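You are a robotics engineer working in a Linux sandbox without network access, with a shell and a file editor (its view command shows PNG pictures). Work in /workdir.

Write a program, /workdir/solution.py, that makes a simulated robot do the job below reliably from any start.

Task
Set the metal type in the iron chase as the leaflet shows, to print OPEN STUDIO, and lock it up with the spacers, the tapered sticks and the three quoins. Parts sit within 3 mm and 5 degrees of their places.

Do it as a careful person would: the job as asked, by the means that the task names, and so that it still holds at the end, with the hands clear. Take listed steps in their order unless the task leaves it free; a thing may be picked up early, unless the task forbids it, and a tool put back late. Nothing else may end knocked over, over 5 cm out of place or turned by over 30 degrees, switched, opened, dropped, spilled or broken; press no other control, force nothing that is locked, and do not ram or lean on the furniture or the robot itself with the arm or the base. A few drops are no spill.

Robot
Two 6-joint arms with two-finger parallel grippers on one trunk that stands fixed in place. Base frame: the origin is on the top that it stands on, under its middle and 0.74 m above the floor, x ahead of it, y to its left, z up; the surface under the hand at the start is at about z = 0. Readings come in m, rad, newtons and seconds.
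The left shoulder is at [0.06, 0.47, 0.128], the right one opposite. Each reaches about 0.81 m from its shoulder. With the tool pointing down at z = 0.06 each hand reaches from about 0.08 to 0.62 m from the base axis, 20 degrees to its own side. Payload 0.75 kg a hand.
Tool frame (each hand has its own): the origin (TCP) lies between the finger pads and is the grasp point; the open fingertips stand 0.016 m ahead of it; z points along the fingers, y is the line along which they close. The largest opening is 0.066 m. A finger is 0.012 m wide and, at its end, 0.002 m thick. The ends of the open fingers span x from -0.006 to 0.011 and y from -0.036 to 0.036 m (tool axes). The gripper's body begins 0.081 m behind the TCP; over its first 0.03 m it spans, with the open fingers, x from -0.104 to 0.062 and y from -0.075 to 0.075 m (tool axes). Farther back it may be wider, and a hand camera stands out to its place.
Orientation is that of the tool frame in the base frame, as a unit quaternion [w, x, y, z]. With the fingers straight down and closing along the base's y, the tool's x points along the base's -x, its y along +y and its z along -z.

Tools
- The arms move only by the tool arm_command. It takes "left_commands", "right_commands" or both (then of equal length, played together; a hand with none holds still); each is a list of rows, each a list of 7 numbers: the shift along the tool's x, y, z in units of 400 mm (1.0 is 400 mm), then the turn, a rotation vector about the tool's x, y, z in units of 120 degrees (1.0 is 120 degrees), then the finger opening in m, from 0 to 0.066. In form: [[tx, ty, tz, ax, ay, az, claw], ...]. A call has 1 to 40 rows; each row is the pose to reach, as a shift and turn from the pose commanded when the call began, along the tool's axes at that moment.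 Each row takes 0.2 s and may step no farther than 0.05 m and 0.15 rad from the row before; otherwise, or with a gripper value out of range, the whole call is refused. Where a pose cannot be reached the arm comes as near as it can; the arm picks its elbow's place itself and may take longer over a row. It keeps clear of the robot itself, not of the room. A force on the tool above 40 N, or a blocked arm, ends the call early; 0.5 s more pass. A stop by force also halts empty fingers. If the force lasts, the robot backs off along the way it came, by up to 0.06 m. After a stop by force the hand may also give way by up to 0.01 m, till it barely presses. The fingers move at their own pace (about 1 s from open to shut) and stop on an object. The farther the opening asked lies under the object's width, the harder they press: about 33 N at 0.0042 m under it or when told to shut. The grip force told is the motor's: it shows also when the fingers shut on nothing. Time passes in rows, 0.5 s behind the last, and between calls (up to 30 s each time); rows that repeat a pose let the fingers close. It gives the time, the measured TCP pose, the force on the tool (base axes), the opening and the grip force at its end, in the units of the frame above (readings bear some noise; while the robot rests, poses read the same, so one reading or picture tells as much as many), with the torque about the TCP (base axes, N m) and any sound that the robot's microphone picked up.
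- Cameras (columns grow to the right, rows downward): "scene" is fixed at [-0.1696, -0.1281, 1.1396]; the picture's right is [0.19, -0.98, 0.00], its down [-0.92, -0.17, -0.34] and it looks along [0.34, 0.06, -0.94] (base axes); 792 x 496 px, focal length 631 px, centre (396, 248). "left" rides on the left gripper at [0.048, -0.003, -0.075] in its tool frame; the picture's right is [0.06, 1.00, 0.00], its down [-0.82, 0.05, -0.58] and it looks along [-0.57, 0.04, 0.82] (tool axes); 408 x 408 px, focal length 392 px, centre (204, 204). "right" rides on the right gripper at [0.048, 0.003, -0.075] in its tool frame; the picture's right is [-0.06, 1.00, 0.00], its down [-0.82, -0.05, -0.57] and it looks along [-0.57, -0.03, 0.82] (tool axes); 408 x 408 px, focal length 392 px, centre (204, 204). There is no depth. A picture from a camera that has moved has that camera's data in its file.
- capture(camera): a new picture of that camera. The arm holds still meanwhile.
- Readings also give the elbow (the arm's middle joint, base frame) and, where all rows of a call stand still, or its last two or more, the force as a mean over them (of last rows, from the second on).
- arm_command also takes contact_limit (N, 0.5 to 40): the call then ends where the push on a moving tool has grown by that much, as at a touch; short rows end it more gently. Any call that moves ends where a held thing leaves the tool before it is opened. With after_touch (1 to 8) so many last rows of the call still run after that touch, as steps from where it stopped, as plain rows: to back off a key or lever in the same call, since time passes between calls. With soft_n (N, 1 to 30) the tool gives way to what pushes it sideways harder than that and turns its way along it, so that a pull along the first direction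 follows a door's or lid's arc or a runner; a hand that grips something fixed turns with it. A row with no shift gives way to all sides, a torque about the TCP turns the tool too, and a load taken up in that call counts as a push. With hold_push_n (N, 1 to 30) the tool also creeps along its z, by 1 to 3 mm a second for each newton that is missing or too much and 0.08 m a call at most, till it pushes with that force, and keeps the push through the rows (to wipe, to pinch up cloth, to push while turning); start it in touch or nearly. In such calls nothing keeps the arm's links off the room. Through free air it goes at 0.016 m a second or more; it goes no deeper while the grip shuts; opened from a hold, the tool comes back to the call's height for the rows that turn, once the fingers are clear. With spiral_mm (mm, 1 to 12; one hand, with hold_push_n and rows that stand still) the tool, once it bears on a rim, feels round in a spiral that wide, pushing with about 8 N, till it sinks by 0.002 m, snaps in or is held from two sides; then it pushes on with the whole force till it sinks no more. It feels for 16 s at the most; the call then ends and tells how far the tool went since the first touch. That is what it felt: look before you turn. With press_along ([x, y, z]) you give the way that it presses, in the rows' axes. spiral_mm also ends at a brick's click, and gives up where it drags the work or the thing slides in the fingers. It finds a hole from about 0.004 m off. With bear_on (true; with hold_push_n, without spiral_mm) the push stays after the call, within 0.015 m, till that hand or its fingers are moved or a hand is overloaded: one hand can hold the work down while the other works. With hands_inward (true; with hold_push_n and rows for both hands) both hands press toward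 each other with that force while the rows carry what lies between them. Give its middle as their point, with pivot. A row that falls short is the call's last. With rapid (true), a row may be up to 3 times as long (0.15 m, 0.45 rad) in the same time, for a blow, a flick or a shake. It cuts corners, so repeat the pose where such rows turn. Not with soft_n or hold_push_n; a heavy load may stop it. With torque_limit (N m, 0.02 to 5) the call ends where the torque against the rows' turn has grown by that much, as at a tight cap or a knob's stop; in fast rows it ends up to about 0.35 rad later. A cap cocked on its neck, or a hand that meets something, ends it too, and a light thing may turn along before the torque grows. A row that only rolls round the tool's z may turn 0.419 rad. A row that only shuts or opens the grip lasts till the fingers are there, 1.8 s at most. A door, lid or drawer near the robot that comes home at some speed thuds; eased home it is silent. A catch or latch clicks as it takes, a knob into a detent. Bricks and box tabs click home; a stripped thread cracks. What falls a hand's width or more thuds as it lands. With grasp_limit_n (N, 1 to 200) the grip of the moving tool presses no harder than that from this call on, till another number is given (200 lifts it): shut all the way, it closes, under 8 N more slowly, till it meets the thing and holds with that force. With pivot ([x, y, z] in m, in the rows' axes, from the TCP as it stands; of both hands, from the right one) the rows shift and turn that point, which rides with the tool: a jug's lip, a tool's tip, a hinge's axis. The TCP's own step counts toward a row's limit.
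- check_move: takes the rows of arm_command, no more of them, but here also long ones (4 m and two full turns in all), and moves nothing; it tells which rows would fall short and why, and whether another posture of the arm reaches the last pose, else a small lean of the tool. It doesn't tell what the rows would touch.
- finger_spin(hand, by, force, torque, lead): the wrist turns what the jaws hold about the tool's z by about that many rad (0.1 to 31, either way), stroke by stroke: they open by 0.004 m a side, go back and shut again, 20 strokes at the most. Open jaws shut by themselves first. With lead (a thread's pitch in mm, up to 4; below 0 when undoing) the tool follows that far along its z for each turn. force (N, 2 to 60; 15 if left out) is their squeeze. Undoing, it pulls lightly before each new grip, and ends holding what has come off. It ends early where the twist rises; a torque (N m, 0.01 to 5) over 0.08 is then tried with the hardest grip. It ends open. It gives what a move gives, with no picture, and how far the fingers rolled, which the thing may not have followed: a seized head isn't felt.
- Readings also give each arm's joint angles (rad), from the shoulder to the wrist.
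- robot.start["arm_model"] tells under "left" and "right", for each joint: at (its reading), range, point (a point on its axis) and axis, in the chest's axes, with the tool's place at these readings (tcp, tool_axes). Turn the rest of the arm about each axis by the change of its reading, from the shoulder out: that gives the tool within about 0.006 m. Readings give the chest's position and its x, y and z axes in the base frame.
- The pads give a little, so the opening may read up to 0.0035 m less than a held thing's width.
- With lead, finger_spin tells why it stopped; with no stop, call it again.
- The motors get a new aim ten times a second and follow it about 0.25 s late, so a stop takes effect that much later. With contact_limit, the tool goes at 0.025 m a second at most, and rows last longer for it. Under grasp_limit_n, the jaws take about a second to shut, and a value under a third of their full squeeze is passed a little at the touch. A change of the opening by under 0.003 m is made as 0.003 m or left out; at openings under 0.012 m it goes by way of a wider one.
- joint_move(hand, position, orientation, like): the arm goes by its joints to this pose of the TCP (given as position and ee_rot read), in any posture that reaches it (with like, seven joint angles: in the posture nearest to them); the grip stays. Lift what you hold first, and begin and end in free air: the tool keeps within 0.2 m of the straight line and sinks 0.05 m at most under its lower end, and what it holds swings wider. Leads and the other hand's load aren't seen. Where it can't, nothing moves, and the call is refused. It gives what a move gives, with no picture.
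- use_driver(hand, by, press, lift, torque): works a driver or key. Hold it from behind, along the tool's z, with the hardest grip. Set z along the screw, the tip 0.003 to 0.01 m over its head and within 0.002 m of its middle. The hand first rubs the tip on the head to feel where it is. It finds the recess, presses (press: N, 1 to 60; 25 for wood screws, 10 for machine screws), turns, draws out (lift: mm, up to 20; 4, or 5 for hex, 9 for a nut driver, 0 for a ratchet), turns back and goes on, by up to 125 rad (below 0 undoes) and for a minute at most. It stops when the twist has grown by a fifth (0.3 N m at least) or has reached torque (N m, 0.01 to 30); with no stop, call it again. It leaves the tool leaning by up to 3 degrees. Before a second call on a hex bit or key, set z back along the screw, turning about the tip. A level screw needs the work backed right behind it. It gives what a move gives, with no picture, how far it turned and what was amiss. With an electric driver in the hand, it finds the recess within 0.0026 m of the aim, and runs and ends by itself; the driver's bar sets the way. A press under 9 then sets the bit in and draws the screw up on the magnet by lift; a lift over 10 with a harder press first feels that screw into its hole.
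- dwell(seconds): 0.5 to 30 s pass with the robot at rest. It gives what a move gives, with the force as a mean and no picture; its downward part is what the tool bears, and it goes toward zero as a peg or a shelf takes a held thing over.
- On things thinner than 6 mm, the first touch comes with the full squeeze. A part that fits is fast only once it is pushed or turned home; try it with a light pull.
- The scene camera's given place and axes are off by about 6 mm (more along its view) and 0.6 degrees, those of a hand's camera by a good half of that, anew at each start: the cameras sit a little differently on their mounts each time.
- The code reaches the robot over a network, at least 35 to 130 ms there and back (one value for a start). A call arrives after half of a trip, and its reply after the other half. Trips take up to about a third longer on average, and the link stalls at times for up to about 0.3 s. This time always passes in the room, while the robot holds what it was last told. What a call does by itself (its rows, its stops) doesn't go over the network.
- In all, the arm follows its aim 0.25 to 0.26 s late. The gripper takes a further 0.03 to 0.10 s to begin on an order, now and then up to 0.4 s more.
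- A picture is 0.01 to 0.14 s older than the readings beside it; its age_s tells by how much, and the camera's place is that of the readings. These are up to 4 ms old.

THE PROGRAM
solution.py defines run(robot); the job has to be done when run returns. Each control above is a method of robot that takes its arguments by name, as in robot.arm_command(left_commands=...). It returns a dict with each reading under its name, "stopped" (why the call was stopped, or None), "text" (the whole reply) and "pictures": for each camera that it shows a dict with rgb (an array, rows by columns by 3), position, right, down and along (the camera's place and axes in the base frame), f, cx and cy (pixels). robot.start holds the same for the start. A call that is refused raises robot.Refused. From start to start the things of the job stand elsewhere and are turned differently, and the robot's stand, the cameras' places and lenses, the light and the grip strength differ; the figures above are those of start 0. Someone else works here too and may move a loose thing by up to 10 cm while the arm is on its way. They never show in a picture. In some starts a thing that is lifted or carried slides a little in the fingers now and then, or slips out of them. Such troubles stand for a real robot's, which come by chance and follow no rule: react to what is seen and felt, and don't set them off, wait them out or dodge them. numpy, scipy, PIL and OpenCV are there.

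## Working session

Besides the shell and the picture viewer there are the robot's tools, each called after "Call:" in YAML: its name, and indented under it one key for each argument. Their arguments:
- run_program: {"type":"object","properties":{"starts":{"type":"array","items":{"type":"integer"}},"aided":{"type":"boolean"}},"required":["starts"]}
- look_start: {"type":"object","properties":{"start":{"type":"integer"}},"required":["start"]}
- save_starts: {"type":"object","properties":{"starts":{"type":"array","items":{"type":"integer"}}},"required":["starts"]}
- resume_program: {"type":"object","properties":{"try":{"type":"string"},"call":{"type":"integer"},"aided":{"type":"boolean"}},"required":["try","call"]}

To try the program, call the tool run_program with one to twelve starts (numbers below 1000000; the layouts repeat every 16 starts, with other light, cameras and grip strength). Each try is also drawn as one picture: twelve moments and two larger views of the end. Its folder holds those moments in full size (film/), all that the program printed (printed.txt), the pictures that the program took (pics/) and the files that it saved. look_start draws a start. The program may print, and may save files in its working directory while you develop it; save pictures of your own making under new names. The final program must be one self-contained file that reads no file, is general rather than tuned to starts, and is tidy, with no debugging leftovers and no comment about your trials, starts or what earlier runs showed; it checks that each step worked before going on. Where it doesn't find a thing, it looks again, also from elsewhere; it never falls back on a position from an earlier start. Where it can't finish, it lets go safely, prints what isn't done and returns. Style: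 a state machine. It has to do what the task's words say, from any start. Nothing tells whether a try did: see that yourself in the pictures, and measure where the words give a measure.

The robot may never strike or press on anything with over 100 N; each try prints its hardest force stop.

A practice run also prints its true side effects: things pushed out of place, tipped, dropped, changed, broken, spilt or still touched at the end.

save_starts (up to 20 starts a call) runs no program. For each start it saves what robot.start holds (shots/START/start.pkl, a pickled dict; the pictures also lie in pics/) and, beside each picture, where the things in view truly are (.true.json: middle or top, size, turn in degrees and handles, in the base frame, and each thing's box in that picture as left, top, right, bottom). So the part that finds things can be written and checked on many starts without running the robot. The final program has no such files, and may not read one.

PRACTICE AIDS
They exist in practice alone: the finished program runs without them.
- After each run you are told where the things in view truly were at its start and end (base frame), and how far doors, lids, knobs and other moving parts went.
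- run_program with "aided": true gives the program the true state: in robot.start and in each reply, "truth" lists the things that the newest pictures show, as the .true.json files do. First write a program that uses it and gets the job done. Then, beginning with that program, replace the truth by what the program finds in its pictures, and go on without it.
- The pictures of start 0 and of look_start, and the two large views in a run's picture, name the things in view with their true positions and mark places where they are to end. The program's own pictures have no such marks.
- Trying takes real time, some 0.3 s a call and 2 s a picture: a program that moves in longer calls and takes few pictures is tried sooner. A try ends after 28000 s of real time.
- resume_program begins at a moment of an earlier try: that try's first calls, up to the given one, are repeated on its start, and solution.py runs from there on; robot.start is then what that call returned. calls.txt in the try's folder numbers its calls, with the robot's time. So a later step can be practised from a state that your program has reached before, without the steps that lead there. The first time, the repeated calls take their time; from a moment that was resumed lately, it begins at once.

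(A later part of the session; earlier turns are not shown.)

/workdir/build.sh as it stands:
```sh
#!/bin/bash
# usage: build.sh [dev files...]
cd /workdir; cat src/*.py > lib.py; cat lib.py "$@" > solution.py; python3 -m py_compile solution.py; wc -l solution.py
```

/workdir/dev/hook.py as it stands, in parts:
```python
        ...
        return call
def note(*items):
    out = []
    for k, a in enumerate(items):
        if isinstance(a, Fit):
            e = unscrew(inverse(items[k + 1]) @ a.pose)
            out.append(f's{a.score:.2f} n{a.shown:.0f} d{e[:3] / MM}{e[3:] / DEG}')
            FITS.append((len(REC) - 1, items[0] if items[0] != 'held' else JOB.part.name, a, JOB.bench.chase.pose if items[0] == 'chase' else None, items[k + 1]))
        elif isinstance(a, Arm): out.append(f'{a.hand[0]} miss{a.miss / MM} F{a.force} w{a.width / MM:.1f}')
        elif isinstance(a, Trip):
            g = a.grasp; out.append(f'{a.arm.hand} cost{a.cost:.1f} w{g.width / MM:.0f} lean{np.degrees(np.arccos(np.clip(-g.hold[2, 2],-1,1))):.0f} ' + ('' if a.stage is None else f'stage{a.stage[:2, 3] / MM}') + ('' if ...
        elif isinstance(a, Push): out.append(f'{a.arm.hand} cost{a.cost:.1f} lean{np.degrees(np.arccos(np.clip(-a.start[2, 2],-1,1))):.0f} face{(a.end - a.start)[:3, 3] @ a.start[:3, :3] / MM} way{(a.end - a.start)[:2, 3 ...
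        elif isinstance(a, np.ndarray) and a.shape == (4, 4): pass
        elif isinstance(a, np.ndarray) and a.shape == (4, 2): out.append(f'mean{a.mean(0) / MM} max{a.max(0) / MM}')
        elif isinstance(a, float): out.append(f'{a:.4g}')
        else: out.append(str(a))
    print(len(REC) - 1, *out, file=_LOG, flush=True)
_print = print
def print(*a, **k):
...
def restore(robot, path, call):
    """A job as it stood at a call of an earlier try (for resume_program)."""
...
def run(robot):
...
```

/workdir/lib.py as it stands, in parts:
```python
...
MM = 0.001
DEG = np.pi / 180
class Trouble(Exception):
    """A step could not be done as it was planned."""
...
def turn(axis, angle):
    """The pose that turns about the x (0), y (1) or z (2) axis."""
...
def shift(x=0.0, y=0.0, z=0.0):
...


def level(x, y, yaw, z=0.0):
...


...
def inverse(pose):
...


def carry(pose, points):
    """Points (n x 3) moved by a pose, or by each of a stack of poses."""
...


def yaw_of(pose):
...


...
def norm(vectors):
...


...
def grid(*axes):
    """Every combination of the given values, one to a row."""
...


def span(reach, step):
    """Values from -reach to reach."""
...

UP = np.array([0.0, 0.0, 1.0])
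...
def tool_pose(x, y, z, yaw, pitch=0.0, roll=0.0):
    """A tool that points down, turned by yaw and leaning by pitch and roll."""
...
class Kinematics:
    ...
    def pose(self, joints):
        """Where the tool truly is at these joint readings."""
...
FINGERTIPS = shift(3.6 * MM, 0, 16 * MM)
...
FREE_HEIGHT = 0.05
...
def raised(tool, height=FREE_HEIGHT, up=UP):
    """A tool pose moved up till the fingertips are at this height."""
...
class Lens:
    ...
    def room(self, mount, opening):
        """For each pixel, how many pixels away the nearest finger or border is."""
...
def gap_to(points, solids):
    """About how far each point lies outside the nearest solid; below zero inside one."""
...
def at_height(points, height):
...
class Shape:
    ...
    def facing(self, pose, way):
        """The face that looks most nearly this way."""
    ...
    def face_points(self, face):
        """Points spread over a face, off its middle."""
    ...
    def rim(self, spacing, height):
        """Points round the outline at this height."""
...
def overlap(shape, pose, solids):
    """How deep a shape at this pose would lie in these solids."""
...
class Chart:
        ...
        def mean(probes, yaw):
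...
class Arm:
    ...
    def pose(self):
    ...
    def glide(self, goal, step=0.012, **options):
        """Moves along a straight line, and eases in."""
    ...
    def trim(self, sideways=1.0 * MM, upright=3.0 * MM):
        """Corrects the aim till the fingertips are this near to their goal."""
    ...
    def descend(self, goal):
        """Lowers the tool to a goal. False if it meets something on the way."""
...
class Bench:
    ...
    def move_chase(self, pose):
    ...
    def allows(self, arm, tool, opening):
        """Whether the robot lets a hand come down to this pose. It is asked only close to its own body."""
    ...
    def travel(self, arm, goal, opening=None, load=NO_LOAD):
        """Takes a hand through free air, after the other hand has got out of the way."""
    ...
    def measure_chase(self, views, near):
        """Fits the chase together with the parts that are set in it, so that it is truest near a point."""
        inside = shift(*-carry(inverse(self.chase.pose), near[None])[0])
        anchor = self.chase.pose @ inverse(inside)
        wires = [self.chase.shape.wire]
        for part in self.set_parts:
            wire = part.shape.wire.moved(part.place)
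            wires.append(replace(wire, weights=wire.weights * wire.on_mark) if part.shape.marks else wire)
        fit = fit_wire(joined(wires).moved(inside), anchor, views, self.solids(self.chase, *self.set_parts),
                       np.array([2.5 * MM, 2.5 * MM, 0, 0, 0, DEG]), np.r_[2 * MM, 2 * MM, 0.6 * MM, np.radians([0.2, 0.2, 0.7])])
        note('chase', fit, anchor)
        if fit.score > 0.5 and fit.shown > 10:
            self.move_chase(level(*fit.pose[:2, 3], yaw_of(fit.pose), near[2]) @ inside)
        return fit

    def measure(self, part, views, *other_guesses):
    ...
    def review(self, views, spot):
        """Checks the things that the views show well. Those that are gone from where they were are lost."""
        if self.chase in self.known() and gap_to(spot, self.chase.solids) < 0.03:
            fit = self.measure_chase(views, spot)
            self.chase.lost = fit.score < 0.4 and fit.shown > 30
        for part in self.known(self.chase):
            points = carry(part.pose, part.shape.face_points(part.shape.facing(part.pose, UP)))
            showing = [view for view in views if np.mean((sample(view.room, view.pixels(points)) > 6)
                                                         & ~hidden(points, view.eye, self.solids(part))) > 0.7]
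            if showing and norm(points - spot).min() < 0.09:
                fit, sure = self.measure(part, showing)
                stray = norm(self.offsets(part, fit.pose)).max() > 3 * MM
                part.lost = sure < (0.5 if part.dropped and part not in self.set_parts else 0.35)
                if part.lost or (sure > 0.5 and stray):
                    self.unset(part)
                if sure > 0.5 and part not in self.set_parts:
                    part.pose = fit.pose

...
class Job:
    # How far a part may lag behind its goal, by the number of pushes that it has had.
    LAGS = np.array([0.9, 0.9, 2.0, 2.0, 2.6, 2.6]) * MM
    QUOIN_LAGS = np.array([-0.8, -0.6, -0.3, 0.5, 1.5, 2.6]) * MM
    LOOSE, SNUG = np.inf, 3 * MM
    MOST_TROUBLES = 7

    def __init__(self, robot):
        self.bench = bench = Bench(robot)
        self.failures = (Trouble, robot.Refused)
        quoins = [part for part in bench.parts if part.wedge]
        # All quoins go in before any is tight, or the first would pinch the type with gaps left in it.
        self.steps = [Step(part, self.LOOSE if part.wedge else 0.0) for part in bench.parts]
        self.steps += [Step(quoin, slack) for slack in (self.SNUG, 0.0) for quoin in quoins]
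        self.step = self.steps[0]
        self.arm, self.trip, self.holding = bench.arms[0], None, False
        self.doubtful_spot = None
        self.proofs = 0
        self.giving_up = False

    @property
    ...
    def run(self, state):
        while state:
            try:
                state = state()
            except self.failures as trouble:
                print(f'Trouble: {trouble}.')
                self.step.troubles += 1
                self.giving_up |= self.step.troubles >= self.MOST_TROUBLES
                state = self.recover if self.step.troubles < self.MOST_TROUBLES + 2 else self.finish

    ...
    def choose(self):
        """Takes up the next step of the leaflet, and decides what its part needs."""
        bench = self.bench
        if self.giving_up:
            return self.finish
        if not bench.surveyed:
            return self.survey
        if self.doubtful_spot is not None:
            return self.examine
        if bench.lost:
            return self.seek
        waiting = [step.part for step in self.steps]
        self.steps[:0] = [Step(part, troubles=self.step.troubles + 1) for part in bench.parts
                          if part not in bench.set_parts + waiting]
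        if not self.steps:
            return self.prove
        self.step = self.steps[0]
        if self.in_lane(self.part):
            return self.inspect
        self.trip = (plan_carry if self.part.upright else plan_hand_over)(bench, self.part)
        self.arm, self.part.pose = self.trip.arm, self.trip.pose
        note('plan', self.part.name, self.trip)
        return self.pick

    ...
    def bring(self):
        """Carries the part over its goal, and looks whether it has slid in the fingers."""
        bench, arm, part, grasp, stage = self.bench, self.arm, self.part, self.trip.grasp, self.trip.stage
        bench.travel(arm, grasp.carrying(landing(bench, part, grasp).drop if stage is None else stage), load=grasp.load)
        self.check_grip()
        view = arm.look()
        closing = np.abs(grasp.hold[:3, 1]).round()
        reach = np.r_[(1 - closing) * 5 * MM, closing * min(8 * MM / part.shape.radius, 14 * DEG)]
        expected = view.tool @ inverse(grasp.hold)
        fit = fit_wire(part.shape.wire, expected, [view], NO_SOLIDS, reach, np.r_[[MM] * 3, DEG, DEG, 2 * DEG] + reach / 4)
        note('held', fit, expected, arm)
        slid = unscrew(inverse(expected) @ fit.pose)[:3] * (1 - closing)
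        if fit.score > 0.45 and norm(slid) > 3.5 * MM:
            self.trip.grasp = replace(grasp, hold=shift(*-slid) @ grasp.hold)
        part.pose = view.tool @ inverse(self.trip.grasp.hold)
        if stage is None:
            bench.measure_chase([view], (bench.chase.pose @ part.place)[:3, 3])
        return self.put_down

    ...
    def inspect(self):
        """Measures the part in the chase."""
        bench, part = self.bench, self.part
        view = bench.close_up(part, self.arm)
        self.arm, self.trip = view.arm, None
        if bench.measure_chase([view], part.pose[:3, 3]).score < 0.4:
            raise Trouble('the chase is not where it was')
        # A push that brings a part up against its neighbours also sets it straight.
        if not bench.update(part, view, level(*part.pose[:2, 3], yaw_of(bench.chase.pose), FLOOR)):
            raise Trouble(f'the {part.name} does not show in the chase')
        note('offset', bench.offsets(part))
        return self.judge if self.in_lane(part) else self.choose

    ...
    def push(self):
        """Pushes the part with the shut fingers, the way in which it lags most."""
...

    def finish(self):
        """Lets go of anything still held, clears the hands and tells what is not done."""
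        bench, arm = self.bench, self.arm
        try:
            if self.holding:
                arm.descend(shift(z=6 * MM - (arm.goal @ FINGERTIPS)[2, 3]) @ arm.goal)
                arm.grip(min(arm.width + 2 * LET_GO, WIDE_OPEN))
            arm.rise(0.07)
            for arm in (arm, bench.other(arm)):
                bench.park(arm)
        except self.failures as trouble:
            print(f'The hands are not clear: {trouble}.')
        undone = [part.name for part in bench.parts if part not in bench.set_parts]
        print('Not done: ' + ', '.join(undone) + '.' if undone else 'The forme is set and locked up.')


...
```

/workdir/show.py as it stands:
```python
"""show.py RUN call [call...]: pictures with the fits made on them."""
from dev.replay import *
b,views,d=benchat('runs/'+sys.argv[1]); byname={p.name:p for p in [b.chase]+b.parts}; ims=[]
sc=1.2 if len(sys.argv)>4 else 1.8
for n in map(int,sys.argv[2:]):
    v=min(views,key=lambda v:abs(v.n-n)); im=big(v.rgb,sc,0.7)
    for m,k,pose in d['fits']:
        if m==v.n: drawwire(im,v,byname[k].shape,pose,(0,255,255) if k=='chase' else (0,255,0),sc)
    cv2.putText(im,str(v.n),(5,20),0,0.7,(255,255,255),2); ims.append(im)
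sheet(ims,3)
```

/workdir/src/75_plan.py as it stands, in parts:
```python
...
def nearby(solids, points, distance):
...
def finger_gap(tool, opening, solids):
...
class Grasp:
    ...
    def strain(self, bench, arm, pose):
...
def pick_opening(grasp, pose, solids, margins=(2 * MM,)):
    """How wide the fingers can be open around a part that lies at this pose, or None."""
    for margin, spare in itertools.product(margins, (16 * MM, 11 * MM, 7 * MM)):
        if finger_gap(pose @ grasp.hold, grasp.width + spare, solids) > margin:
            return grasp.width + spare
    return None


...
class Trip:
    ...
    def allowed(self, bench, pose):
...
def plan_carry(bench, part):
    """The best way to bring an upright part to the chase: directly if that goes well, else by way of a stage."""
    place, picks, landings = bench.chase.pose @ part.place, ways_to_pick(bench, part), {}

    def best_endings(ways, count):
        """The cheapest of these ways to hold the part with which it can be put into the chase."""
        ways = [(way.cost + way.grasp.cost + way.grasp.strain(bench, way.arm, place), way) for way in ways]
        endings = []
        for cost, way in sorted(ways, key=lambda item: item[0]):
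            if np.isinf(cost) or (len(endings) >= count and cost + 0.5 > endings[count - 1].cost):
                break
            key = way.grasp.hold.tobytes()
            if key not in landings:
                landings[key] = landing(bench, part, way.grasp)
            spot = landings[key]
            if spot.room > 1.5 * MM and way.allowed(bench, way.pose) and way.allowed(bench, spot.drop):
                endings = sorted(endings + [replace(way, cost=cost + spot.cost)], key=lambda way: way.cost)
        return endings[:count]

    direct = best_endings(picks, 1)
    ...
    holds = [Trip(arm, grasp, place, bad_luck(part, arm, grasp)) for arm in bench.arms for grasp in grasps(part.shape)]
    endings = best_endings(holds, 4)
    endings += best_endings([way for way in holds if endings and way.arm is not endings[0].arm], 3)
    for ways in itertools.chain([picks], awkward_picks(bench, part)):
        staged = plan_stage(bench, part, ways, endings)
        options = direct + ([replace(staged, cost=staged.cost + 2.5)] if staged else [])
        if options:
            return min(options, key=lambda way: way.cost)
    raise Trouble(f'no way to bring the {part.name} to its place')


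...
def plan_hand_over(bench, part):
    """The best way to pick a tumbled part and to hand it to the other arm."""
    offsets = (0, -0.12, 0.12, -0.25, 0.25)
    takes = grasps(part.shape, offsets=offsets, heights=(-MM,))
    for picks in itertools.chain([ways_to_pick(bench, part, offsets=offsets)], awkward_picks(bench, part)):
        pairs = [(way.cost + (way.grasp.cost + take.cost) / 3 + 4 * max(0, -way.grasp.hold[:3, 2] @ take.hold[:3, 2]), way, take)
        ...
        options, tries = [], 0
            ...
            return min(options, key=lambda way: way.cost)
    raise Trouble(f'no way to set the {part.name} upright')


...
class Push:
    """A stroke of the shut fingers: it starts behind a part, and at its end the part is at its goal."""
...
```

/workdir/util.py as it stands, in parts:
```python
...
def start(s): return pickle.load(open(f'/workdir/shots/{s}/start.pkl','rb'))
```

```bash
cd /workdir && cat runs/031_start47/log.txt | cut -c1-150; python3 show.py 031_start47 494 502 512
```

```text
486 PRINT [2.5 2.4 0.7 2.4] [0.  0.7 0.  0. ]
493 at r miss[ 0.3 -0.1 -0.3] F[ 0.5 -0.3  4.5] w0.0
494 pressed r miss[ 0.2 -0.5 -3.3] F[-0.8 -0.5 11.9] w0.0
495 dragged r miss[-4.9  0.7 -3.6] F[6.1 9.4 0.4] w0.0
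498 thin strip s0.79 n17 d[-0.  -0.6  7.4][ 0.4 -0.  -0. ] 0.8571
498 PRINT 0.003 True [-7.4  0.8  0. ]
498 PRINT [8.  7.4 5.9 7.4] [0.  0.8 0.  0. ]
500 at r miss[ 0.5 -0.4 -0.7] F[0.  1.4 6.2] w0.0
501 pressed r miss[ 0.  -1.2 -5.3] F[-0.1 -1.3 14.1] w0.0
502 dragged r miss[-6.5 -0.2 -5.5] F[ 6.8 10.   1.2] w0.0
505 thin strip s0.78 n17 d[-0.  -0.3 10.6][ 1.3 -0.  -0. ] 0.7256
505 PRINT 0.005 True [-10.6   0.8   0. ]
505 PRINT [8. 8. 8. 8.] [0. 1. 0. 0.]
507 at r miss[ 0.2  1.1 -0.4] F[0.2 1.4 6.3] w0.0
508 pressed r miss[-1.2 -0.8 -8.5] F[-2.4 -4.7 16.1] w0.0
509 dragged r miss[ 9.5 -8.  -8.5] F[-7.7 -8.6  9.2] w0.0
512 thin strip s0.81 n16 d[ -0.   -3.  -26.6][-0.6  0.   0. ] 0
512 PRINT 0.008 False [0. 0. 0.]
512 PRINT real 15 s, cpu 1 s, done 8Traceback (most recent call last):
  File "/workdir/show.py", line 3, in <module>
    b,views,d=benchat('runs/'+sys.argv[1]); byname={p.name:p for p in [b.chase]+b.parts}; ims=[]
              ~~~~~~~^^^^^^^^^^^^^^^^^^^^^
  File "/workdir/dev/replay.py", line 44, in benchat
    snap=d['snaps'][max(k for k in d['snaps'] if k<=(call or 1e9))]
                    ~~~^^^^^^^^^^^^^^^^^^^^^^^^^^^^^^^^^^^^^^^^^^^
ValueError: max() iterable argument is empty
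```

View /workdir/view/a.png

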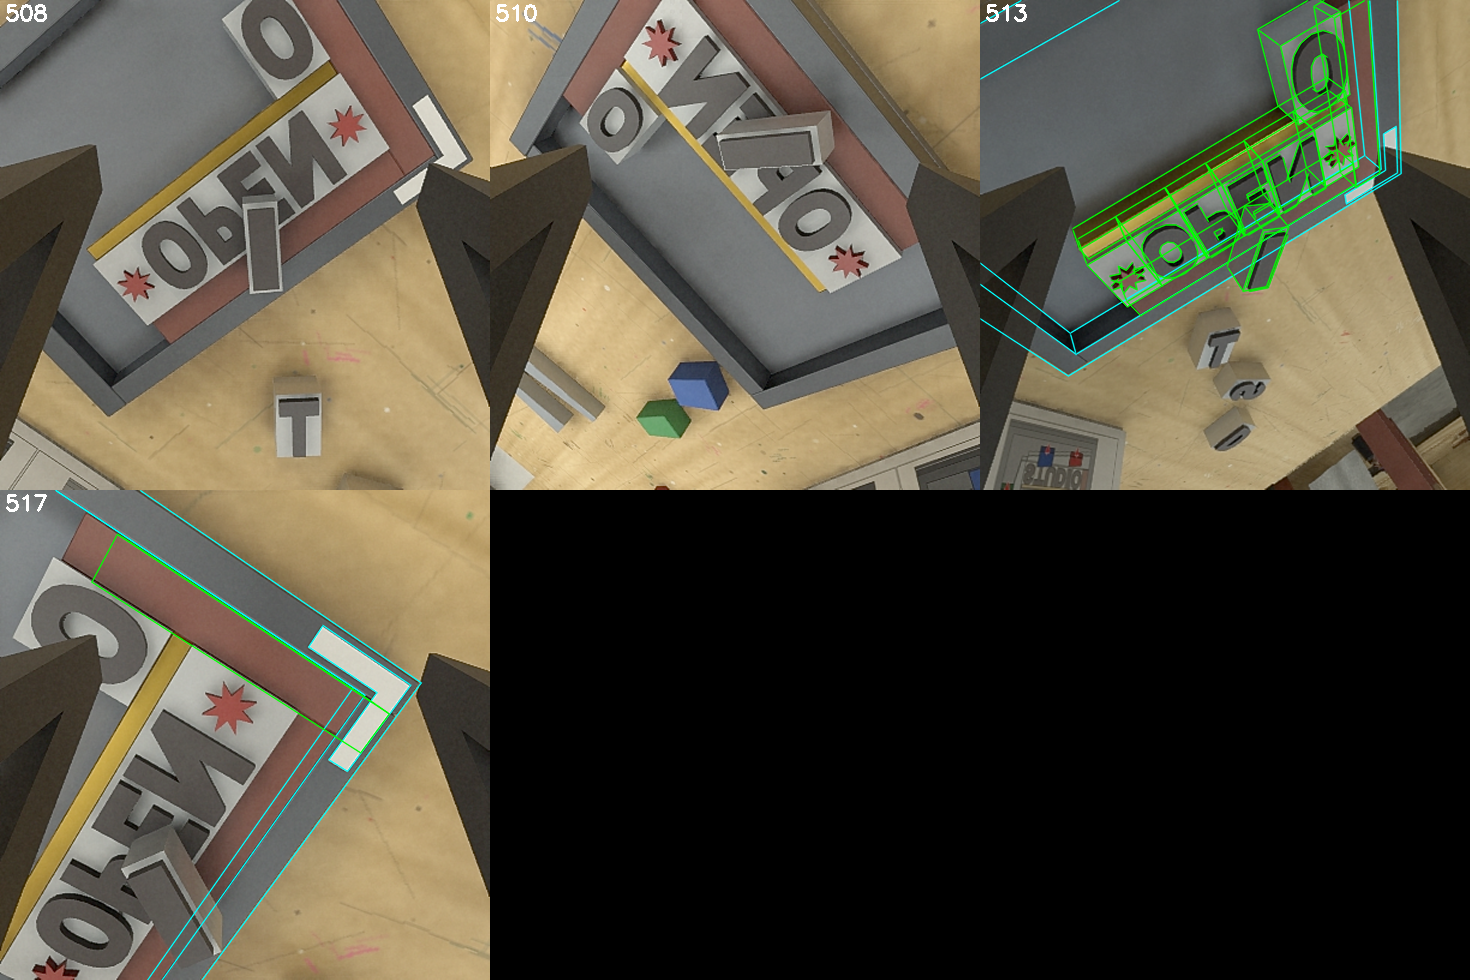

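```bash
cd /workdir && grep -a -n "FORCED blue" runs/030_start36/log.txt; awk '/FORCED blue/{f=1} f' runs/030_start36/log.txt | grep -av "block s0\|spacer s0\|stick s0\|strip s0\|flip" | cut -c1-200 | head -60; grep -a -B6 -A4 "Trouble: stopped" runs/030_start53/log.txt | cut -c1-200
```

```text
558:893 FORCED blue quoin at [150.   50.8]
893 FORCED blue quoin at [150.   50.8]
893 PRINT Trouble: forced drop of the blue quoin.
900 locate blue quoin [(5, 42, 0.94), (4, 22, 0.73), (4, 20, 0.7), (5, 18, 0.63), (4, 13, 0.59), (3, 9, 0.57)]
900 blue quoin s0.93 n76 d[ 0.  0. -0.][0. 0. 0.] 0.9998
900 plan blue quoin right cost2.1 w36 lean0 
903 blue quoin s0.91 n22 d[-0.1 -0.3  0. ][ 0.  0. -0.] 0.9868
906 grip r miss[0.1 0.9 0.5] F[-1.7 -0.8  6.7] w35.5 0.036
909 held s0.75 n14 d[ 0.  -0.2  0.4][0.2 1.  0. ] r miss[1.  0.3 1.4] F[-6.5 -9.2 -1.4] w35.5
909 chase s0.71 n137 d[-0.5 -0.4  0.7][ 0.1  0.  -0.1]
909 room 1.563 -5.9e-16
910 over r miss[ 0.8 -0.1  0.6] F[0.  0.5 1.8] w35.5
911 down r miss[ 0.9 -0.1  1.2] F[0.9 1.3 1.4] w35.5
916 chase s0.83 n281 d[0.4 0.3 0.9][-0.  -0.   0.2]
916 blue quoin s0.73 n19 d[-0.2 -0.5 -0. ][0.  0.  0.7] 0.9972
916 offset mean[-0.7  8.5] max[-0.5  8.7]
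918 chase s0.85 n241 d[-0.4  0.3  0.8][-0.1  0.   0. ]
918 green quoin s0.91 n17 d[ 0.1 -0.  -0. ][-0.   0.   0.2] 0.9999
918 offset mean[68.7 -5.7] max[71.2 -2.2]
918 plan green quoin right cost5.9 w36 lean20 stage[300. 120.]
921 green quoin s0.93 n19 d[-0.2  0.6  0. ][-0.   0.   0.4] 0.9998
924 grip r miss[ 0.2 -0.7  0.9] F[2.3 4.8 7.8] w35.5 0.036
927 held s0.90 n12 d[-0.1  0.2  0.3][-0.3  0.  -0.1] r miss[1.6 1.3 3. ] F[ -5.1 -15.8  -2.5] w35.5
927 room 3.5 -4.261e-16
932 over r miss[ 0.6 -2.  -2.1] F[ -6.1 -15.   -1.6] w35.5
933 down r miss[-0.4 -1.  -2.3] F[0.3 0.6 3.3] w35.5
936 plan green quoin left cost0.4 w36 lean0 
940 green quoin s0.67 n22 d[-0.6  1.8  0. ][-0.  -0.  -0.2] 0.9998
945 grip l miss[-0.3  0.4  0.3] F[ 1.9 -1.5  7.5] w35.5 0.036
946 STOPPED stopped in row 5 (left hand): the held thing left the tool; the commanded pose is now the measured one
946 EXTRA stopped in row 5 (left hand) the held thing left the tool; the commanded pose is now the measured one
946 PRINT Trouble: the left hand was stopped as it rose: stopped in row 5 (left hand): the held thing left the tool; the commanded pose is now the measured one.
954 locate green quoin [(5, 26, 0.78), (4, 13, 0.65), (4, 11, 0.61), (2, 11, 0.6), (5, 10, 0.55), (0, 10, 0.6)]
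954 green quoin s0.79 n67 d[-0. -0. -0.][ 0.  0. -0.] 0.9999
954 plan green quoin left cost0.4 w36 lean0 
956 green quoin s0.70 n22 d[ 0. -0.  0.][-0.  -0.   0.2] 0.9998
960 grip l miss[ 0.6 -0.1  0.7] F[ 2.  -0.7  8.2] w35.5 0.036
961 PRINT Trouble: no free way for the left hand.
964 held s0.71 n12 d[0.  0.  0.7][-1.8  0.1 -0. ] l miss[ 0.5 -0.4  1.2] F[0.1 0.2 0.8] w35.5
964 room 3.5 -4.261e-16
965 over l miss[ 0.3 -0.3  0.3] F[ 1.2 -1.2  2.9] w35.5
966 down l miss[ 0.2  0.3 -1.5] F[ 0.8 -0.6  7.4] w35.5
975 green quoin s0.76 n67 d[-0. -1. -0.][ 0.  0. -0.] 1
975 plan green quoin left cost0.4 w36 lean10 
978 green quoin s0.88 n22 d[0.1 0.2 0. ][-0.   0.  -0.1] 0.9993
981 grip l miss[ 0.1  1.2 -0.1] F[-1.4  4.8  2.9] w35.5 0.036
982 STOPPED stopped in row 5 (left hand): the held thing left the tool; the commanded pose is now the measured one
982 EXTRA stopped in row 5 (left hand) the held thing left the tool; the commanded pose is now the measured one
982 PRINT Trouble: the left hand was stopped as it rose: stopped in row 5 (left hand): the held thing left the tool; the commanded pose is now the measured one.
992 locate green quoin [(5, 31, 0.83), (5, 15, 0.61), (4, 15, 0.65), (4, 14, 0.64), (0, 13, 0.63), (0, 5, 0.48)]
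992 green quoin s0.82 n70 d[-0.  0. -0.][-0. -0.  0.] 0.9999
992 plan green quoin left cost0.4 w36 lean10 
996 green quoin s0.88 n22 d[0.1 0.1 0. ][-0.   0.   0.1] 0.9992
999 grip l miss[-0.1  0.9  0.4] F[ 1.6 -2.   6.6] w35.5 0.036
1000 PRINT Trouble: a pose is out of reach.
1003 held s0.80 n10 d[ 0.   0.7 -0.4][ 2.  -0.   0.1] l miss[-0.5  0.4  0.9] F[ 0.9 -0.7  1.9] w35.5
1003 room 3.5 -4.261e-16
1004 over l miss[-0.1  0.3  0.5] F[ 2.1 -1.3  2.4] w35.5
1005 down l miss[ 0.2 -0.   0.9] F[ 1.4 -1.9  1.7] w35.5
1016 green quoin s0.87 n70 d[-0.8  0.1 -0. ][-0.  -0.  -0.2] 0.9999
1016 plan green quoin right cost2.2 w36 lean20 
702 plan short stick right cost1.4 w19 lean0 
705 flip short stick 5.3 3.1 0.78 0.76
705 short stick s0.78 n12 d[-0.3  0.1 -0. ][ 0.  -0.  -0.1] 0.9846
708 grip r miss[-0.6 -0.3  1.4] F[ 2.7 -1.   5.2] w19.0 0.01876
710 STOPPED stopped in row 12 (right hand): the held thing left the tool; the commanded pose is now the measured one
710 EXTRA stopped in row 12 (right hand) the held thing left the tool; the commanded pose is now the measured one
710 PRINT Trouble: stopped.
719 locate short stick [(2, 19, 0.8), (2, 19, 0.8), (0, 14, 0.73), (0, 14, 0.72), (5, 14, 0.64), (0, 14, 0.71)]
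719 flip short stick 19.2 13.6 0.8 0.71
719 short stick s0.80 n46 d[-0.  0.  0.][ 0.  0. -0.] 0.9902
719 flip long stick 7 4.6 0.77 0.63
```

```bash
cd /workdir && cat dev/final.py | head -40; python3 dev/final.py $(ls -d runs/023* runs/025* runs/030* | grep -v "start20\|030_start47\|030_start87" | sed 's#runs/##') 2>&1 | cut -c1-200 | tail -50
```

```text
"""Rectified end views of the forme, with nominal outlines; prints each part's measured offset."""
import sys; sys.path.insert(0,'/workdir/dev')
from replay import *
ims=[]; cell=0.0005
for r in sys.argv[1:]:
    b,views,d=benchat(r); vs=views[-6:]
    b.measure_chase(vs,b.chase.pose[:3,3]+(0,0,0.02))
    X,Y=np.meshgrid(np.arange(-0.095,0.095,cell),np.arange(-0.123,0.123,cell),indexing='ij')
    P=carry(b.chase.pose,np.stack([X,Y,np.full_like(X,0.027)],-1).reshape(-1,3)).reshape(X.shape+(3,))
    out=np.zeros(X.shape+(3,),np.uint8); best=np.zeros(X.shape)
    for v in vs:
        px=v.pixels(P); s=v.eye-P; q=(s[...,2]/norm(s))**6/norm(s)*(sample(v.room,px)>10)
        m=q>best; out[m]=sample(v.rgb,px)[m]; best[m]=q[m]
    worst=[]; text=''; b.set_parts=[]
    for p in b.parts:
        Q=carry(p.place,p.shape.corners[:4])
        if p.wedge: draw(out,np.c_[(Q[:,1]+0.123)/cell,(Q[:,0]+0.095)/cell],(255,255,0))
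        p.pose=b.chase.pose@p.place; fit,sure=b.measure(p,vs); o=b.offsets(p,fit.pose).mean(0)/MM; yaw=np.degrees(yaw_of(inverse(b.chase.pose)@fit.pose))
        if p.wedge or 'stick' in p.name: text+=f' {p.name.split()[0][:2]}{o.round(1)}'
        worst.append((round(float(norm(o)),1),round(float(yaw),1),round(sure,2),p.name))
    print(r.split('/')[-1],text,'| worst',max(worst)[::3],'yaw',max(abs(w[1]) for w in worst),'least sure',min(w[2:] for w in worst))
    cv2.putText(out,r.split('start')[-1],(200,18),0,0.6,(255,0,255),2); ims.append(out)
sheet(ims,3)
Traceback (most recent call last):
  File "/workdir/dev/final.py", line 6, in <module>
    b,views,d=benchat(r); vs=views[-6:]
              ~~~~~~~^^^
  File "/workdir/dev/replay.py", line 40, in benchat
    arms,views,d=load(path)
                 ~~~~^^^^^^
  File "/workdir/dev/replay.py", line 12, in load
    d=pickle.load(open(path+'/rec.pkl','rb')); rec=d['rec']
                  ~~~~^^^^^^^^^^^^^^^^^^^^^^
FileNotFoundError: [Errno 2] No such file or directory: '023_start11/rec.pkl'
```

```bash
cd /workdir && python3 dev/final.py $(ls -d runs/023* runs/025* runs/030* | grep -v "start20\|030_start47\|030_start87") 2>&1 | cut -c1-200 | tail -50; python3 dev/final.py runs/030_start{52,36,48,39,53,15} >/dev/null
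```

```text
023_start11  sh[0.1 0.3] lo[-0.1  0. ] gr[-0.7 -0.1] re[-0.  -0.6] bl[ 0.3 -1.5] | worst (1.8, 'short spacer') yaw 0.9 least sure (0.7, 'I block')
023_start12  sh[-0.2 -0. ] lo[-0.1  0.1] gr[-1.  -0.3] re[-0.1 -0.4] bl[-0.2 -1. ] | worst (1.2, 'long spacer') yaw 0.5 least sure (0.67, 'I block')
023_start2  sh[-0.1  0.3] lo[-0.  0.] gr[-0.8 -0.2] re[ 0.1 -0.6] bl[-0.  -0.4] | worst (1.2, 'long spacer') yaw 0.6 least sure (0.73, 'P block')
023_start6  sh[0.1 0.3] lo[0.  0.1] gr[-0.5 -0.2] re[-0.  -1.3] bl[-0.1 -1.3] | worst (1.3, 'short spacer') yaw 0.9 least sure (0.62, 'short spacer')
023_start8  sh[-0.2  0.1] lo[-0.2  0.1] gr[-1.5 -0.3] re[-0.3 -1.1] bl[-0.2 -0.8] | worst (1.5, 'green quoin') yaw 0.5 least sure (0.71, 'I block')
023_start9  sh[0.5 0.4] lo[-0.2  0.4] gr[-1.1 -0.3] re[-0.2 -1.1] bl[-0.2 -1.6] | worst (1.6, 'blue quoin') yaw 0.4 least sure (0.71, 'I block')
025_start16  sh[0.5 0.2] lo[-0.2 -0.1] gr[-1.  -0.1] re[-0.3  0.1] bl[-0.3 -0.7] | worst (1.7, 'long spacer') yaw 0.5 least sure (0.69, 'I block')
025_start17  sh[-0.3  0.2] lo[-0.2  0.2] gr[-1.8 -0.2] re[-0.1 -0.9] bl[-0.1 -1. ] | worst (1.9, 'green quoin') yaw 0.4 least sure (0.72, 'P block')
025_start19  sh[-0.2  0.2] lo[-0.2 -0. ] gr[-1.9 -0.2] re[-0.  -0.2] bl[-0.2 -1.4] | worst (1.9, 'green quoin') yaw 0.6 least sure (0.64, 'I block')
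025_start21  sh[-0.2  0.3] lo[-0. -0.] gr[-1.7 -0.2] re[-0.1 -1.1] bl[-0.2 -0.9] | worst (1.7, 'green quoin') yaw 0.3 least sure (0.67, 'I block')
025_start23  sh[0.7 0.3] lo[-0.1  0.3] gr[-0.9 -0.2] re[-0.1  0.1] bl[-0.1 -0.5] | worst (1.5, 'thin strip') yaw 0.6 least sure (0.72, 'star block')
025_start26  sh[-0.2  0.2] lo[-0.3  0.1] gr[-0.7 -0.3] re[-0.2 -1.8] bl[-0.4 -1.7] | worst (1.9, 'red quoin') yaw 0.5 least sure (0.73, 'I block')
025_start29  sh[-0.3  0.3] lo[-0.1 -0.2] gr[-1.2 -0.3] re[-0.2 -1.5] bl[-0.2 -1.2] | worst (1.5, 'red quoin') yaw 0.6 least sure (0.65, 'I block')
030_start15  sh[-0.4  0.2] lo[-0.1 -0. ] gr[-1.8 -0.3] re[-0.3 -1. ] bl[-0.4 -1.7] | worst (1.9, 'green quoin') yaw 0.7 least sure (0.65, 'I block')
030_start36  sh[-0.   0.6] lo[0.1 0.5] gr[-0.3 -0.1] re[ 0.2 -1.3] bl[ 0.  -1.5] | worst (1.5, 'blue quoin') yaw 0.5 least sure (0.74, 'long spacer')
030_start39  sh[-0.1  0.1] lo[-0.1  0.3] gr[-2.  -0.2] re[0.  0.1] bl[-0.3 -0.4] | worst (2.0, 'green quoin') yaw 0.6 least sure (0.65, 'I block')
030_start48  sh[-0.5  0.1] lo[-0.1  0. ] gr[-1.7 -0.1] re[-0.1 -1.1] bl[-0.1 -1.5] | worst (1.7, 'green quoin') yaw 0.4 least sure (0.72, 'I block')
030_start52  sh[-0.4  0.2] lo[-0.   0.6] gr[-0.8 -0.2] re[-0.1 -0.6] bl[-0.2 -0.9] | worst (1.7, 'long spacer') yaw 0.5 least sure (0.73, 'E block')
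030_start53  sh[0.1 0.3] lo[-0.2  0.1] gr[-1.3 -0.1] re[-0.  -0.9] bl[ 0.  -1.1] | worst (1.3, 'green quoin') yaw 0.6 least sure (0.71, 'I block')
```

View /workdir/view/a.png

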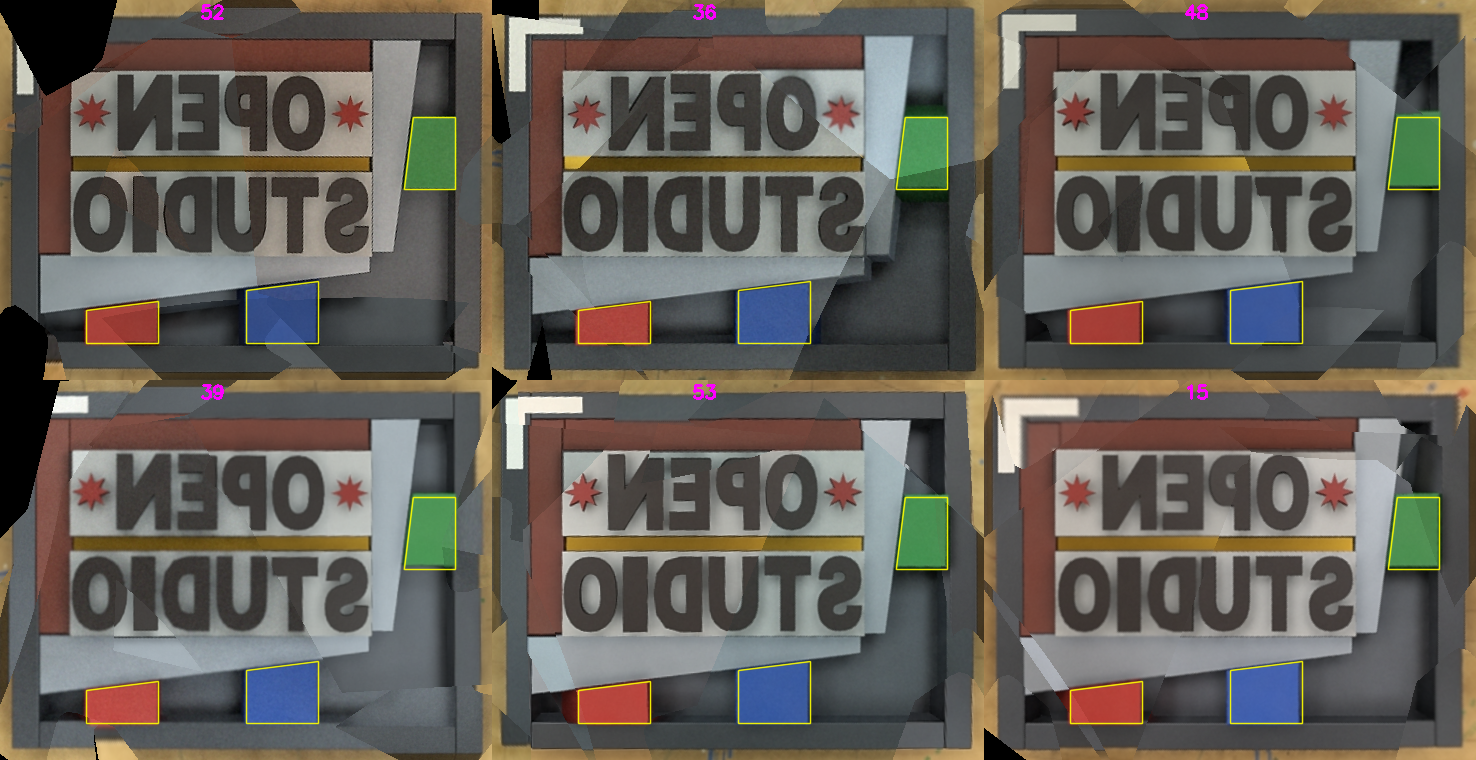

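```bash
cd /workdir && cat > /tmp/e.py <<'EOF'
from dev.ed import *
sub('75_plan', """            spot = landings[key]
            if spot.room > 1.5 * MM and way.allowed(bench, way.pose) and way.allowed(bench, spot.drop):
                endings = sorted(endings + [replace(way, cost=cost + spot.cost)], key=lambda way: way.cost)
""", """            spot = landings[key]
            cost += spot.cost + way.grasp.strain(bench, way.arm, spot.drop) / 4
            if np.isfinite(cost) and spot.room > 1.5 * MM and way.allowed(bench, way.pose) and way.allowed(bench, spot.drop):
                endings = sorted(endings + [replace(way, cost=cost)], key=lambda way: way.cost)
""")
sub('75_plan', '''    """The best way to bring an upright part to the chase: directly if that goes well, else by way of a stage."""''',
 '''    """The best way to bring an upright part to the chase, or None. It goes directly or by way of a stage."""''')
sub('75_plan', """    raise Trouble(f'no way to bring the {part.name} to its place')
""", """    return None
""")
sub('75_plan', '''    """The best way to pick a tumbled part and to hand it to the other arm."""''', '''    """The best way to pick a tumbled part and to hand it to the other arm, or None."""''')
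sub('75_plan', """    raise Trouble(f'no way to set the {part.name} upright')
""", """    return None
""")
open('/workdir/src/75_plan.py','a').write('''def plan_drag(bench, part):
    """The best stroke with which the fingertips, pressed on a part that is hemmed in, draw it toward the open."""
    shape, solids = part.shape, nearby(bench.solids(part), part.pose[None, :3, 3], part.shape.radius + 0.1)
    middle = carry(part.pose, shape.middle[None])[0]
    outline = at_height(carry(part.pose, np.r_[shape.rim(4 * MM, 0), shape.rim(4 * MM, shape.height)])[:, :2], middle[2])
    ways = turn(2, np.arange(0, 360, 15) * DEG)[:, :3, 0]
    gaps = gap_to(outline + 0.012 * ways[:, None], np.r_[bench.chase.solids[1:], bench.solids(part, bench.chase)])
    way = ways[np.argmax(np.minimum(gaps, 0.015).mean(1) + 5 * np.minimum(gaps.min(1), 0))]
    top = carry(part.pose, shape.face_points(shape.facing(part.pose, UP))).mean(0) + UP * shape.relief * part.upright
    stances = grid(np.arange(0, 360, 30), span(20, 20), span(20, 20)) * DEG
    starts = tool_pose(*top, *stances.T) @ inverse(FINGERTIPS)
    touches = shift(z=-4 * MM) @ starts
    ends = shift(*0.022 * way) @ touches
    gaps = np.array([min(finger_gap(tool, 0, solids) for tool in pair) for pair in zip(touches, ends)])
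    costs = np.where(gaps > -MM, np.maximum(0, 3 * MM - gaps) / MM + 3 * norm(stances[:, 1:]), np.inf)
    options = [Push(arm, *stroke) for arm in bench.arms for stroke in zip(
        starts, touches, ends, costs + np.max([bench.room.strain(arm, tools) for tools in (raised(starts), ends)], 0))]
    return next((push for push in sorted(options, key=lambda push: push.cost)
                 if np.isfinite(push.cost) and bench.allows(push.arm, push.start, 0)), None)


''')
sub('80_job', """        self.giving_up = False
""", "")
sub('80_job', """        self.failures = (Trouble, robot.Refused)
""", "")
sub('80_job', """            except self.failures as trouble:
                print(f'Trouble: {trouble}.')
                self.step.troubles += 1
                self.giving_up |= self.step.troubles >= self.MOST_TROUBLES
""", """            except Exception as trouble:  # Whatever goes wrong, the hands must still get clear.
                note('EXC', trouble)
                print(f'Trouble: {trouble}.')
                self.step.troubles += 1
""")
sub('80_job', "        if self.giving_up:\n", "        if self.step.troubles >= self.MOST_TROUBLES:\n")
sub('80_job', "MOST_TROUBLES = 7", "MOST_TROUBLES = 10")
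sub('80_job', "        except self.failures as trouble:\n            print(f'The hands", "        except Exception as trouble:\n            print(f'The hands")
sub('80_job', """        self.arm, self.part.pose = self.trip.arm, self.trip.pose
""", """        if self.trip is None:
            return self.drag
        self.arm, self.part.pose = self.trip.arm, self.trip.pose
""")
sub('80_job', """    def finish(self):
""", '''    def drag(self):
        """Draws a part that the fingers cannot get round toward the open. It is then looked for anew."""
        bench, part = self.bench, self.part
        stroke = plan_drag(bench, part)
        if stroke is None:
            raise Trouble(f'no way to get at the {part.name}')
        arm = self.arm = stroke.arm
        note('drag', part.name, stroke)
        bench.travel(arm, raised(stroke.start, max(FREE_HEIGHT, part.top + 0.015)), 0)
        arm.trim()
        if arm.descend(stroke.start):
            arm.glide(stroke.touch, step=3 * MM)
            arm.glide(stroke.end, step=3 * MM)
        part.lost = part.dropped = True
        raise Trouble(f'the {part.name} was hemmed in')

    def finish(self):
''')
s=open('/workdir/dev/hook.py').read()
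s=s.replace("def note(*items):\n    out = []\n", "def note(*items):\n    out = []\n    if items[0] == 'EXC':\n        if not isinstance(items[1], Trouble):\n            import traceback; _print(traceback.format_exc()); _print('EXCEPTION', traceback.format_exc(), file=_LOG, flush=True)\n        return\n")
open('/workdir/dev/hook.py','w').write(s)
EOF
PYTHONPATH=. python3 /tmp/e.py; tail -c 300 src/75_plan.py | cat -A | tail -5; grep -n -B4 "^def plan_drag" src/75_plan.py
cat > dev/x_res.py <<'EOF'
def experiment(robot):
    job = restore(robot, RES[0], RES[1]); job.run(job.choose)
EOF
echo "RES=('030_start47',486)" > dev/x_arg.py; ./build.sh dev/hook.py dev/x_res.py dev/x_arg.py
```

```text
        starts, touches, ends, costs + np.max([bench.room.strain(arm, tools) for tools in (raised(starts), ends)], 0))]$
    return next((push for push in sorted(options, key=lambda push: push.cost)$
                 if np.isfinite(push.cost) and bench.allows(push.arm, push.start, 0)), None)$
$
$
361-            best = replace(push, cost=cost)
362-    return best
363-
364-
365:def plan_drag(bench, part):
2560 solution.py
```

Call:
resume_program:
  try: "030_start47"
  call: 486

```text
start 47: the program ran to its end; ended at 1720 s after 584 calls; force stops 0; side effects: none; picture: runs/032_start47/film.png
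truly, at the start (base frame, m): iron chase middle [0.286, -0.012, 0.012], turned -91.0 degrees; short spacer bar middle [0.447, -0.05, 0.008], turned -180.0 degrees; long spacer bar middle [0.136, -0.248, 0.008], turned 7.0 degrees; star block middle [0.318, 0.227, 0.012], turned -18.0 degrees; letter n block middle [0.299, 0.302, 0.012], turned 133.0 degrees; letter e block middle [0.416, 0.359, 0.012], turned -72.0 degrees; letter p block middle [0.2, 0.149, 0.012], turned 112.0 degrees; letter o block middle [0.42, 0.097, 0.012], turned 86.0 degrees; star block middle [0.039, 0.084, 0.012], turned 83.0 degrees; letter o block middle [0.235, 0.22, 0.012], turned 77.0 degrees; letter i block middle [0.106, 0.303, 0.012], turned -95.0 degrees; letter d block middle [0.101, 0.027, 0.012], turned 124.0 degrees; letter u block middle [0.348, 0.382, 0.012], turned 165.0 degrees; letter t block middle [0.177, 0.29, 0.012], turned -24.0 degrees; letter s block middle [0.39, 0.3, 0.012], turned -125.0 degrees; thin spacer strip middle [0.349, -0.227, 0.008], turned -95.0 degrees
truly, at the end (base frame, m): iron chase middle [0.286, -0.012, 0.012], turned -91.0 degrees; short spacer bar middle [0.309, 0.084, 0.016], turned -91.0 degrees; long spacer bar middle [0.354, 0.0, 0.016], turned 89.0 degrees; star block middle [0.324, -0.064, 0.02], turned 89.0 degrees; letter n block middle [0.325, 0.039, 0.02], turned 89.0 degrees; letter e block middle [0.325, 0.012, 0.02], turned -91.0 degrees; letter p block middle [0.324, -0.012, 0.02], turned -91.0 degrees; letter o block middle [0.275, 0.061, 0.02], turned 89.0 degrees; star block middle [0.325, 0.064, 0.02], turned -91.0 degrees; letter o block middle [0.324, -0.038, 0.02], turned 89.0 degrees; letter i block middle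 [0.275, 0.039, 0.02], turned -91.0 degrees; letter d block middle [0.275, 0.018, 0.02], turned -91.0 degrees; letter u block middle [0.274, -0.009, 0.02], turned -91.0 degrees; letter t block middle [0.274, -0.036, 0.02], turned -91.0 degrees; letter s block middle [0.274, -0.062, 0.02], turned -91.0 degrees; thin spacer strip middle [0.299, 0.001, 0.016], turned 89.0 degrees
Trouble: the thin strip was hemmed in.
Trouble: the thin strip was hemmed in.
Trouble: the right hand was stopped on its way: stopped in row 10 (right hand): the held thing left the tool; the commanded pose is now the measured one.
The forme is set and locked up.
real 409 s, cpu 76 s, done 20
```

```bash
cd /workdir; cat runs/02[359]*/log.txt runs/030*/log.txt | grep -a -A1 " held s" | grep -a " chase s" | awk '{print substr($3,2), substr($4,2)}' | sort -n | awk '{a[NR]=$0} END{for(i=1;i<=25;i++) printf "%s | ", a[i]; print NR}'; cat runs/02[359]*/log.txt runs/030*/log.txt | grep -a -A1 " held s" | grep -a " chase s" | awk '{print substr($4,2), substr($3,2)}' | sort -n | head -30 | tr '\n' '|'; grep -ah "not where it was" runs/02[359]*/log.txt runs/030*/log.txt | cut -d' ' -f5-7 | sort | uniq -c
```

```text
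0.40 1 | 0.40 1 | 0.41 3 | 0.43 2 | 0.45 2 | 0.48 3 | 0.50 2 | 0.50 3 | 0.52 6 | 0.53 1 | 0.53 109 | 0.53 4 | 0.54 4 | 0.55 106 | 0.55 3 | 0.55 7 | 0.56 107 | 0.56 144 | 0.56 15 | 0.57 120 | 0.57 154 | 0.57 3 | 0.57 8 | 0.58 105 | 0.58 4 | 500
1 0.40|1 0.40|1 0.53|2 0.43|2 0.45|2 0.50|2 0.61|3 0.41|3 0.48|3 0.50|3 0.55|3 0.57|3 0.59|3 0.72|4 0.53|4 0.54|4 0.58|4 0.61|4 0.62|4 0.63|4 0.67|4 0.69|4 0.69|4 0.75|4 0.81|5 0.61|5 0.62|5 0.63|5 0.65|5 0.68|      3 I block is
      1 O block is
      3 U block is
      1 long spacer is
      2 short spacer is
      1 star block is
      3 thin strip is
```

```bash
cd /workdir && cat > /tmp/e.py <<'EOF'
from dev.ed import *
sub('70_bench', '''        """Fits the chase together with the parts that are set in it, so that it is truest near a point."""
''', '''        """Fits the chase together with the parts that are set in it, so that it is truest near a point.

        False if the views show that it is not where it should be.
        """
''')
sub('70_bench', """            self.move_chase(level(*fit.pose[:2, 3], yaw_of(fit.pose), near[2]) @ inside)
        return fit
""", """            self.move_chase(level(*fit.pose[:2, 3], yaw_of(fit.pose), near[2]) @ inside)
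        return fit.score > 0.4 or fit.shown < 15
""")
sub('70_bench', """            fit = self.measure_chase(views, spot)
            self.chase.lost = fit.score < 0.4 and fit.shown > 30
""", """            self.chase.lost = not self.measure_chase(views, spot)
""")
sub('80_job', """        if stage is None:
            bench.measure_chase([view], (bench.chase.pose @ part.place)[:3, 3])
""", """        if stage is None and not bench.measure_chase([view], (bench.chase.pose @ part.place)[:3, 3]):
            raise Trouble('the chase is not where it was')
""")
sub('80_job', "        if bench.measure_chase([view], part.pose[:3, 3]).score < 0.4:\n", "        if not bench.measure_chase([view], part.pose[:3, 3]):\n")
EOF
PYTHONPATH=. python3 /tmp/e.py
cat > dev/fake.py <<'EOF'
# ======== fake moves of the chase (development) ========
_Job3 = Job
class Job(_Job3):
    def survey(s):
        nxt = super().survey(); b = s.bench
        rng = np.random.default_rng(int(np.asarray(b.arms[0].robot.start['pictures']['left']['rgb']).sum()))
        for _ in range(500):
            d = rng.uniform(0.01, 0.1); a = rng.uniform(0, 6.28); yaw = rng.choice([0, rng.uniform(-20, 20)]) * DEG
            pose = shift(d * np.cos(a), d * np.sin(a)) @ b.chase.pose @ turn(2, yaw)
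            if overlap(b.chase.shape, pose, b.solids(b.chase)) < 0 and all(gap_to(p.pose[:3, 3] + (0, 0, 0.004), b.chase.shape.box[None] @ inverse(pose)) > 0 for p in b.parts): break
        print('FAKE chase', d, np.degrees(a), np.degrees(yaw)); b.chase.pose = pose
        return nxt
    def choose(s):
        if len(s.bench.set_parts) >= 3: return s.finish
        return super().choose()
EOF
./build.sh dev/hook.py dev/fake.py
```

```text
2574 solution.py
```

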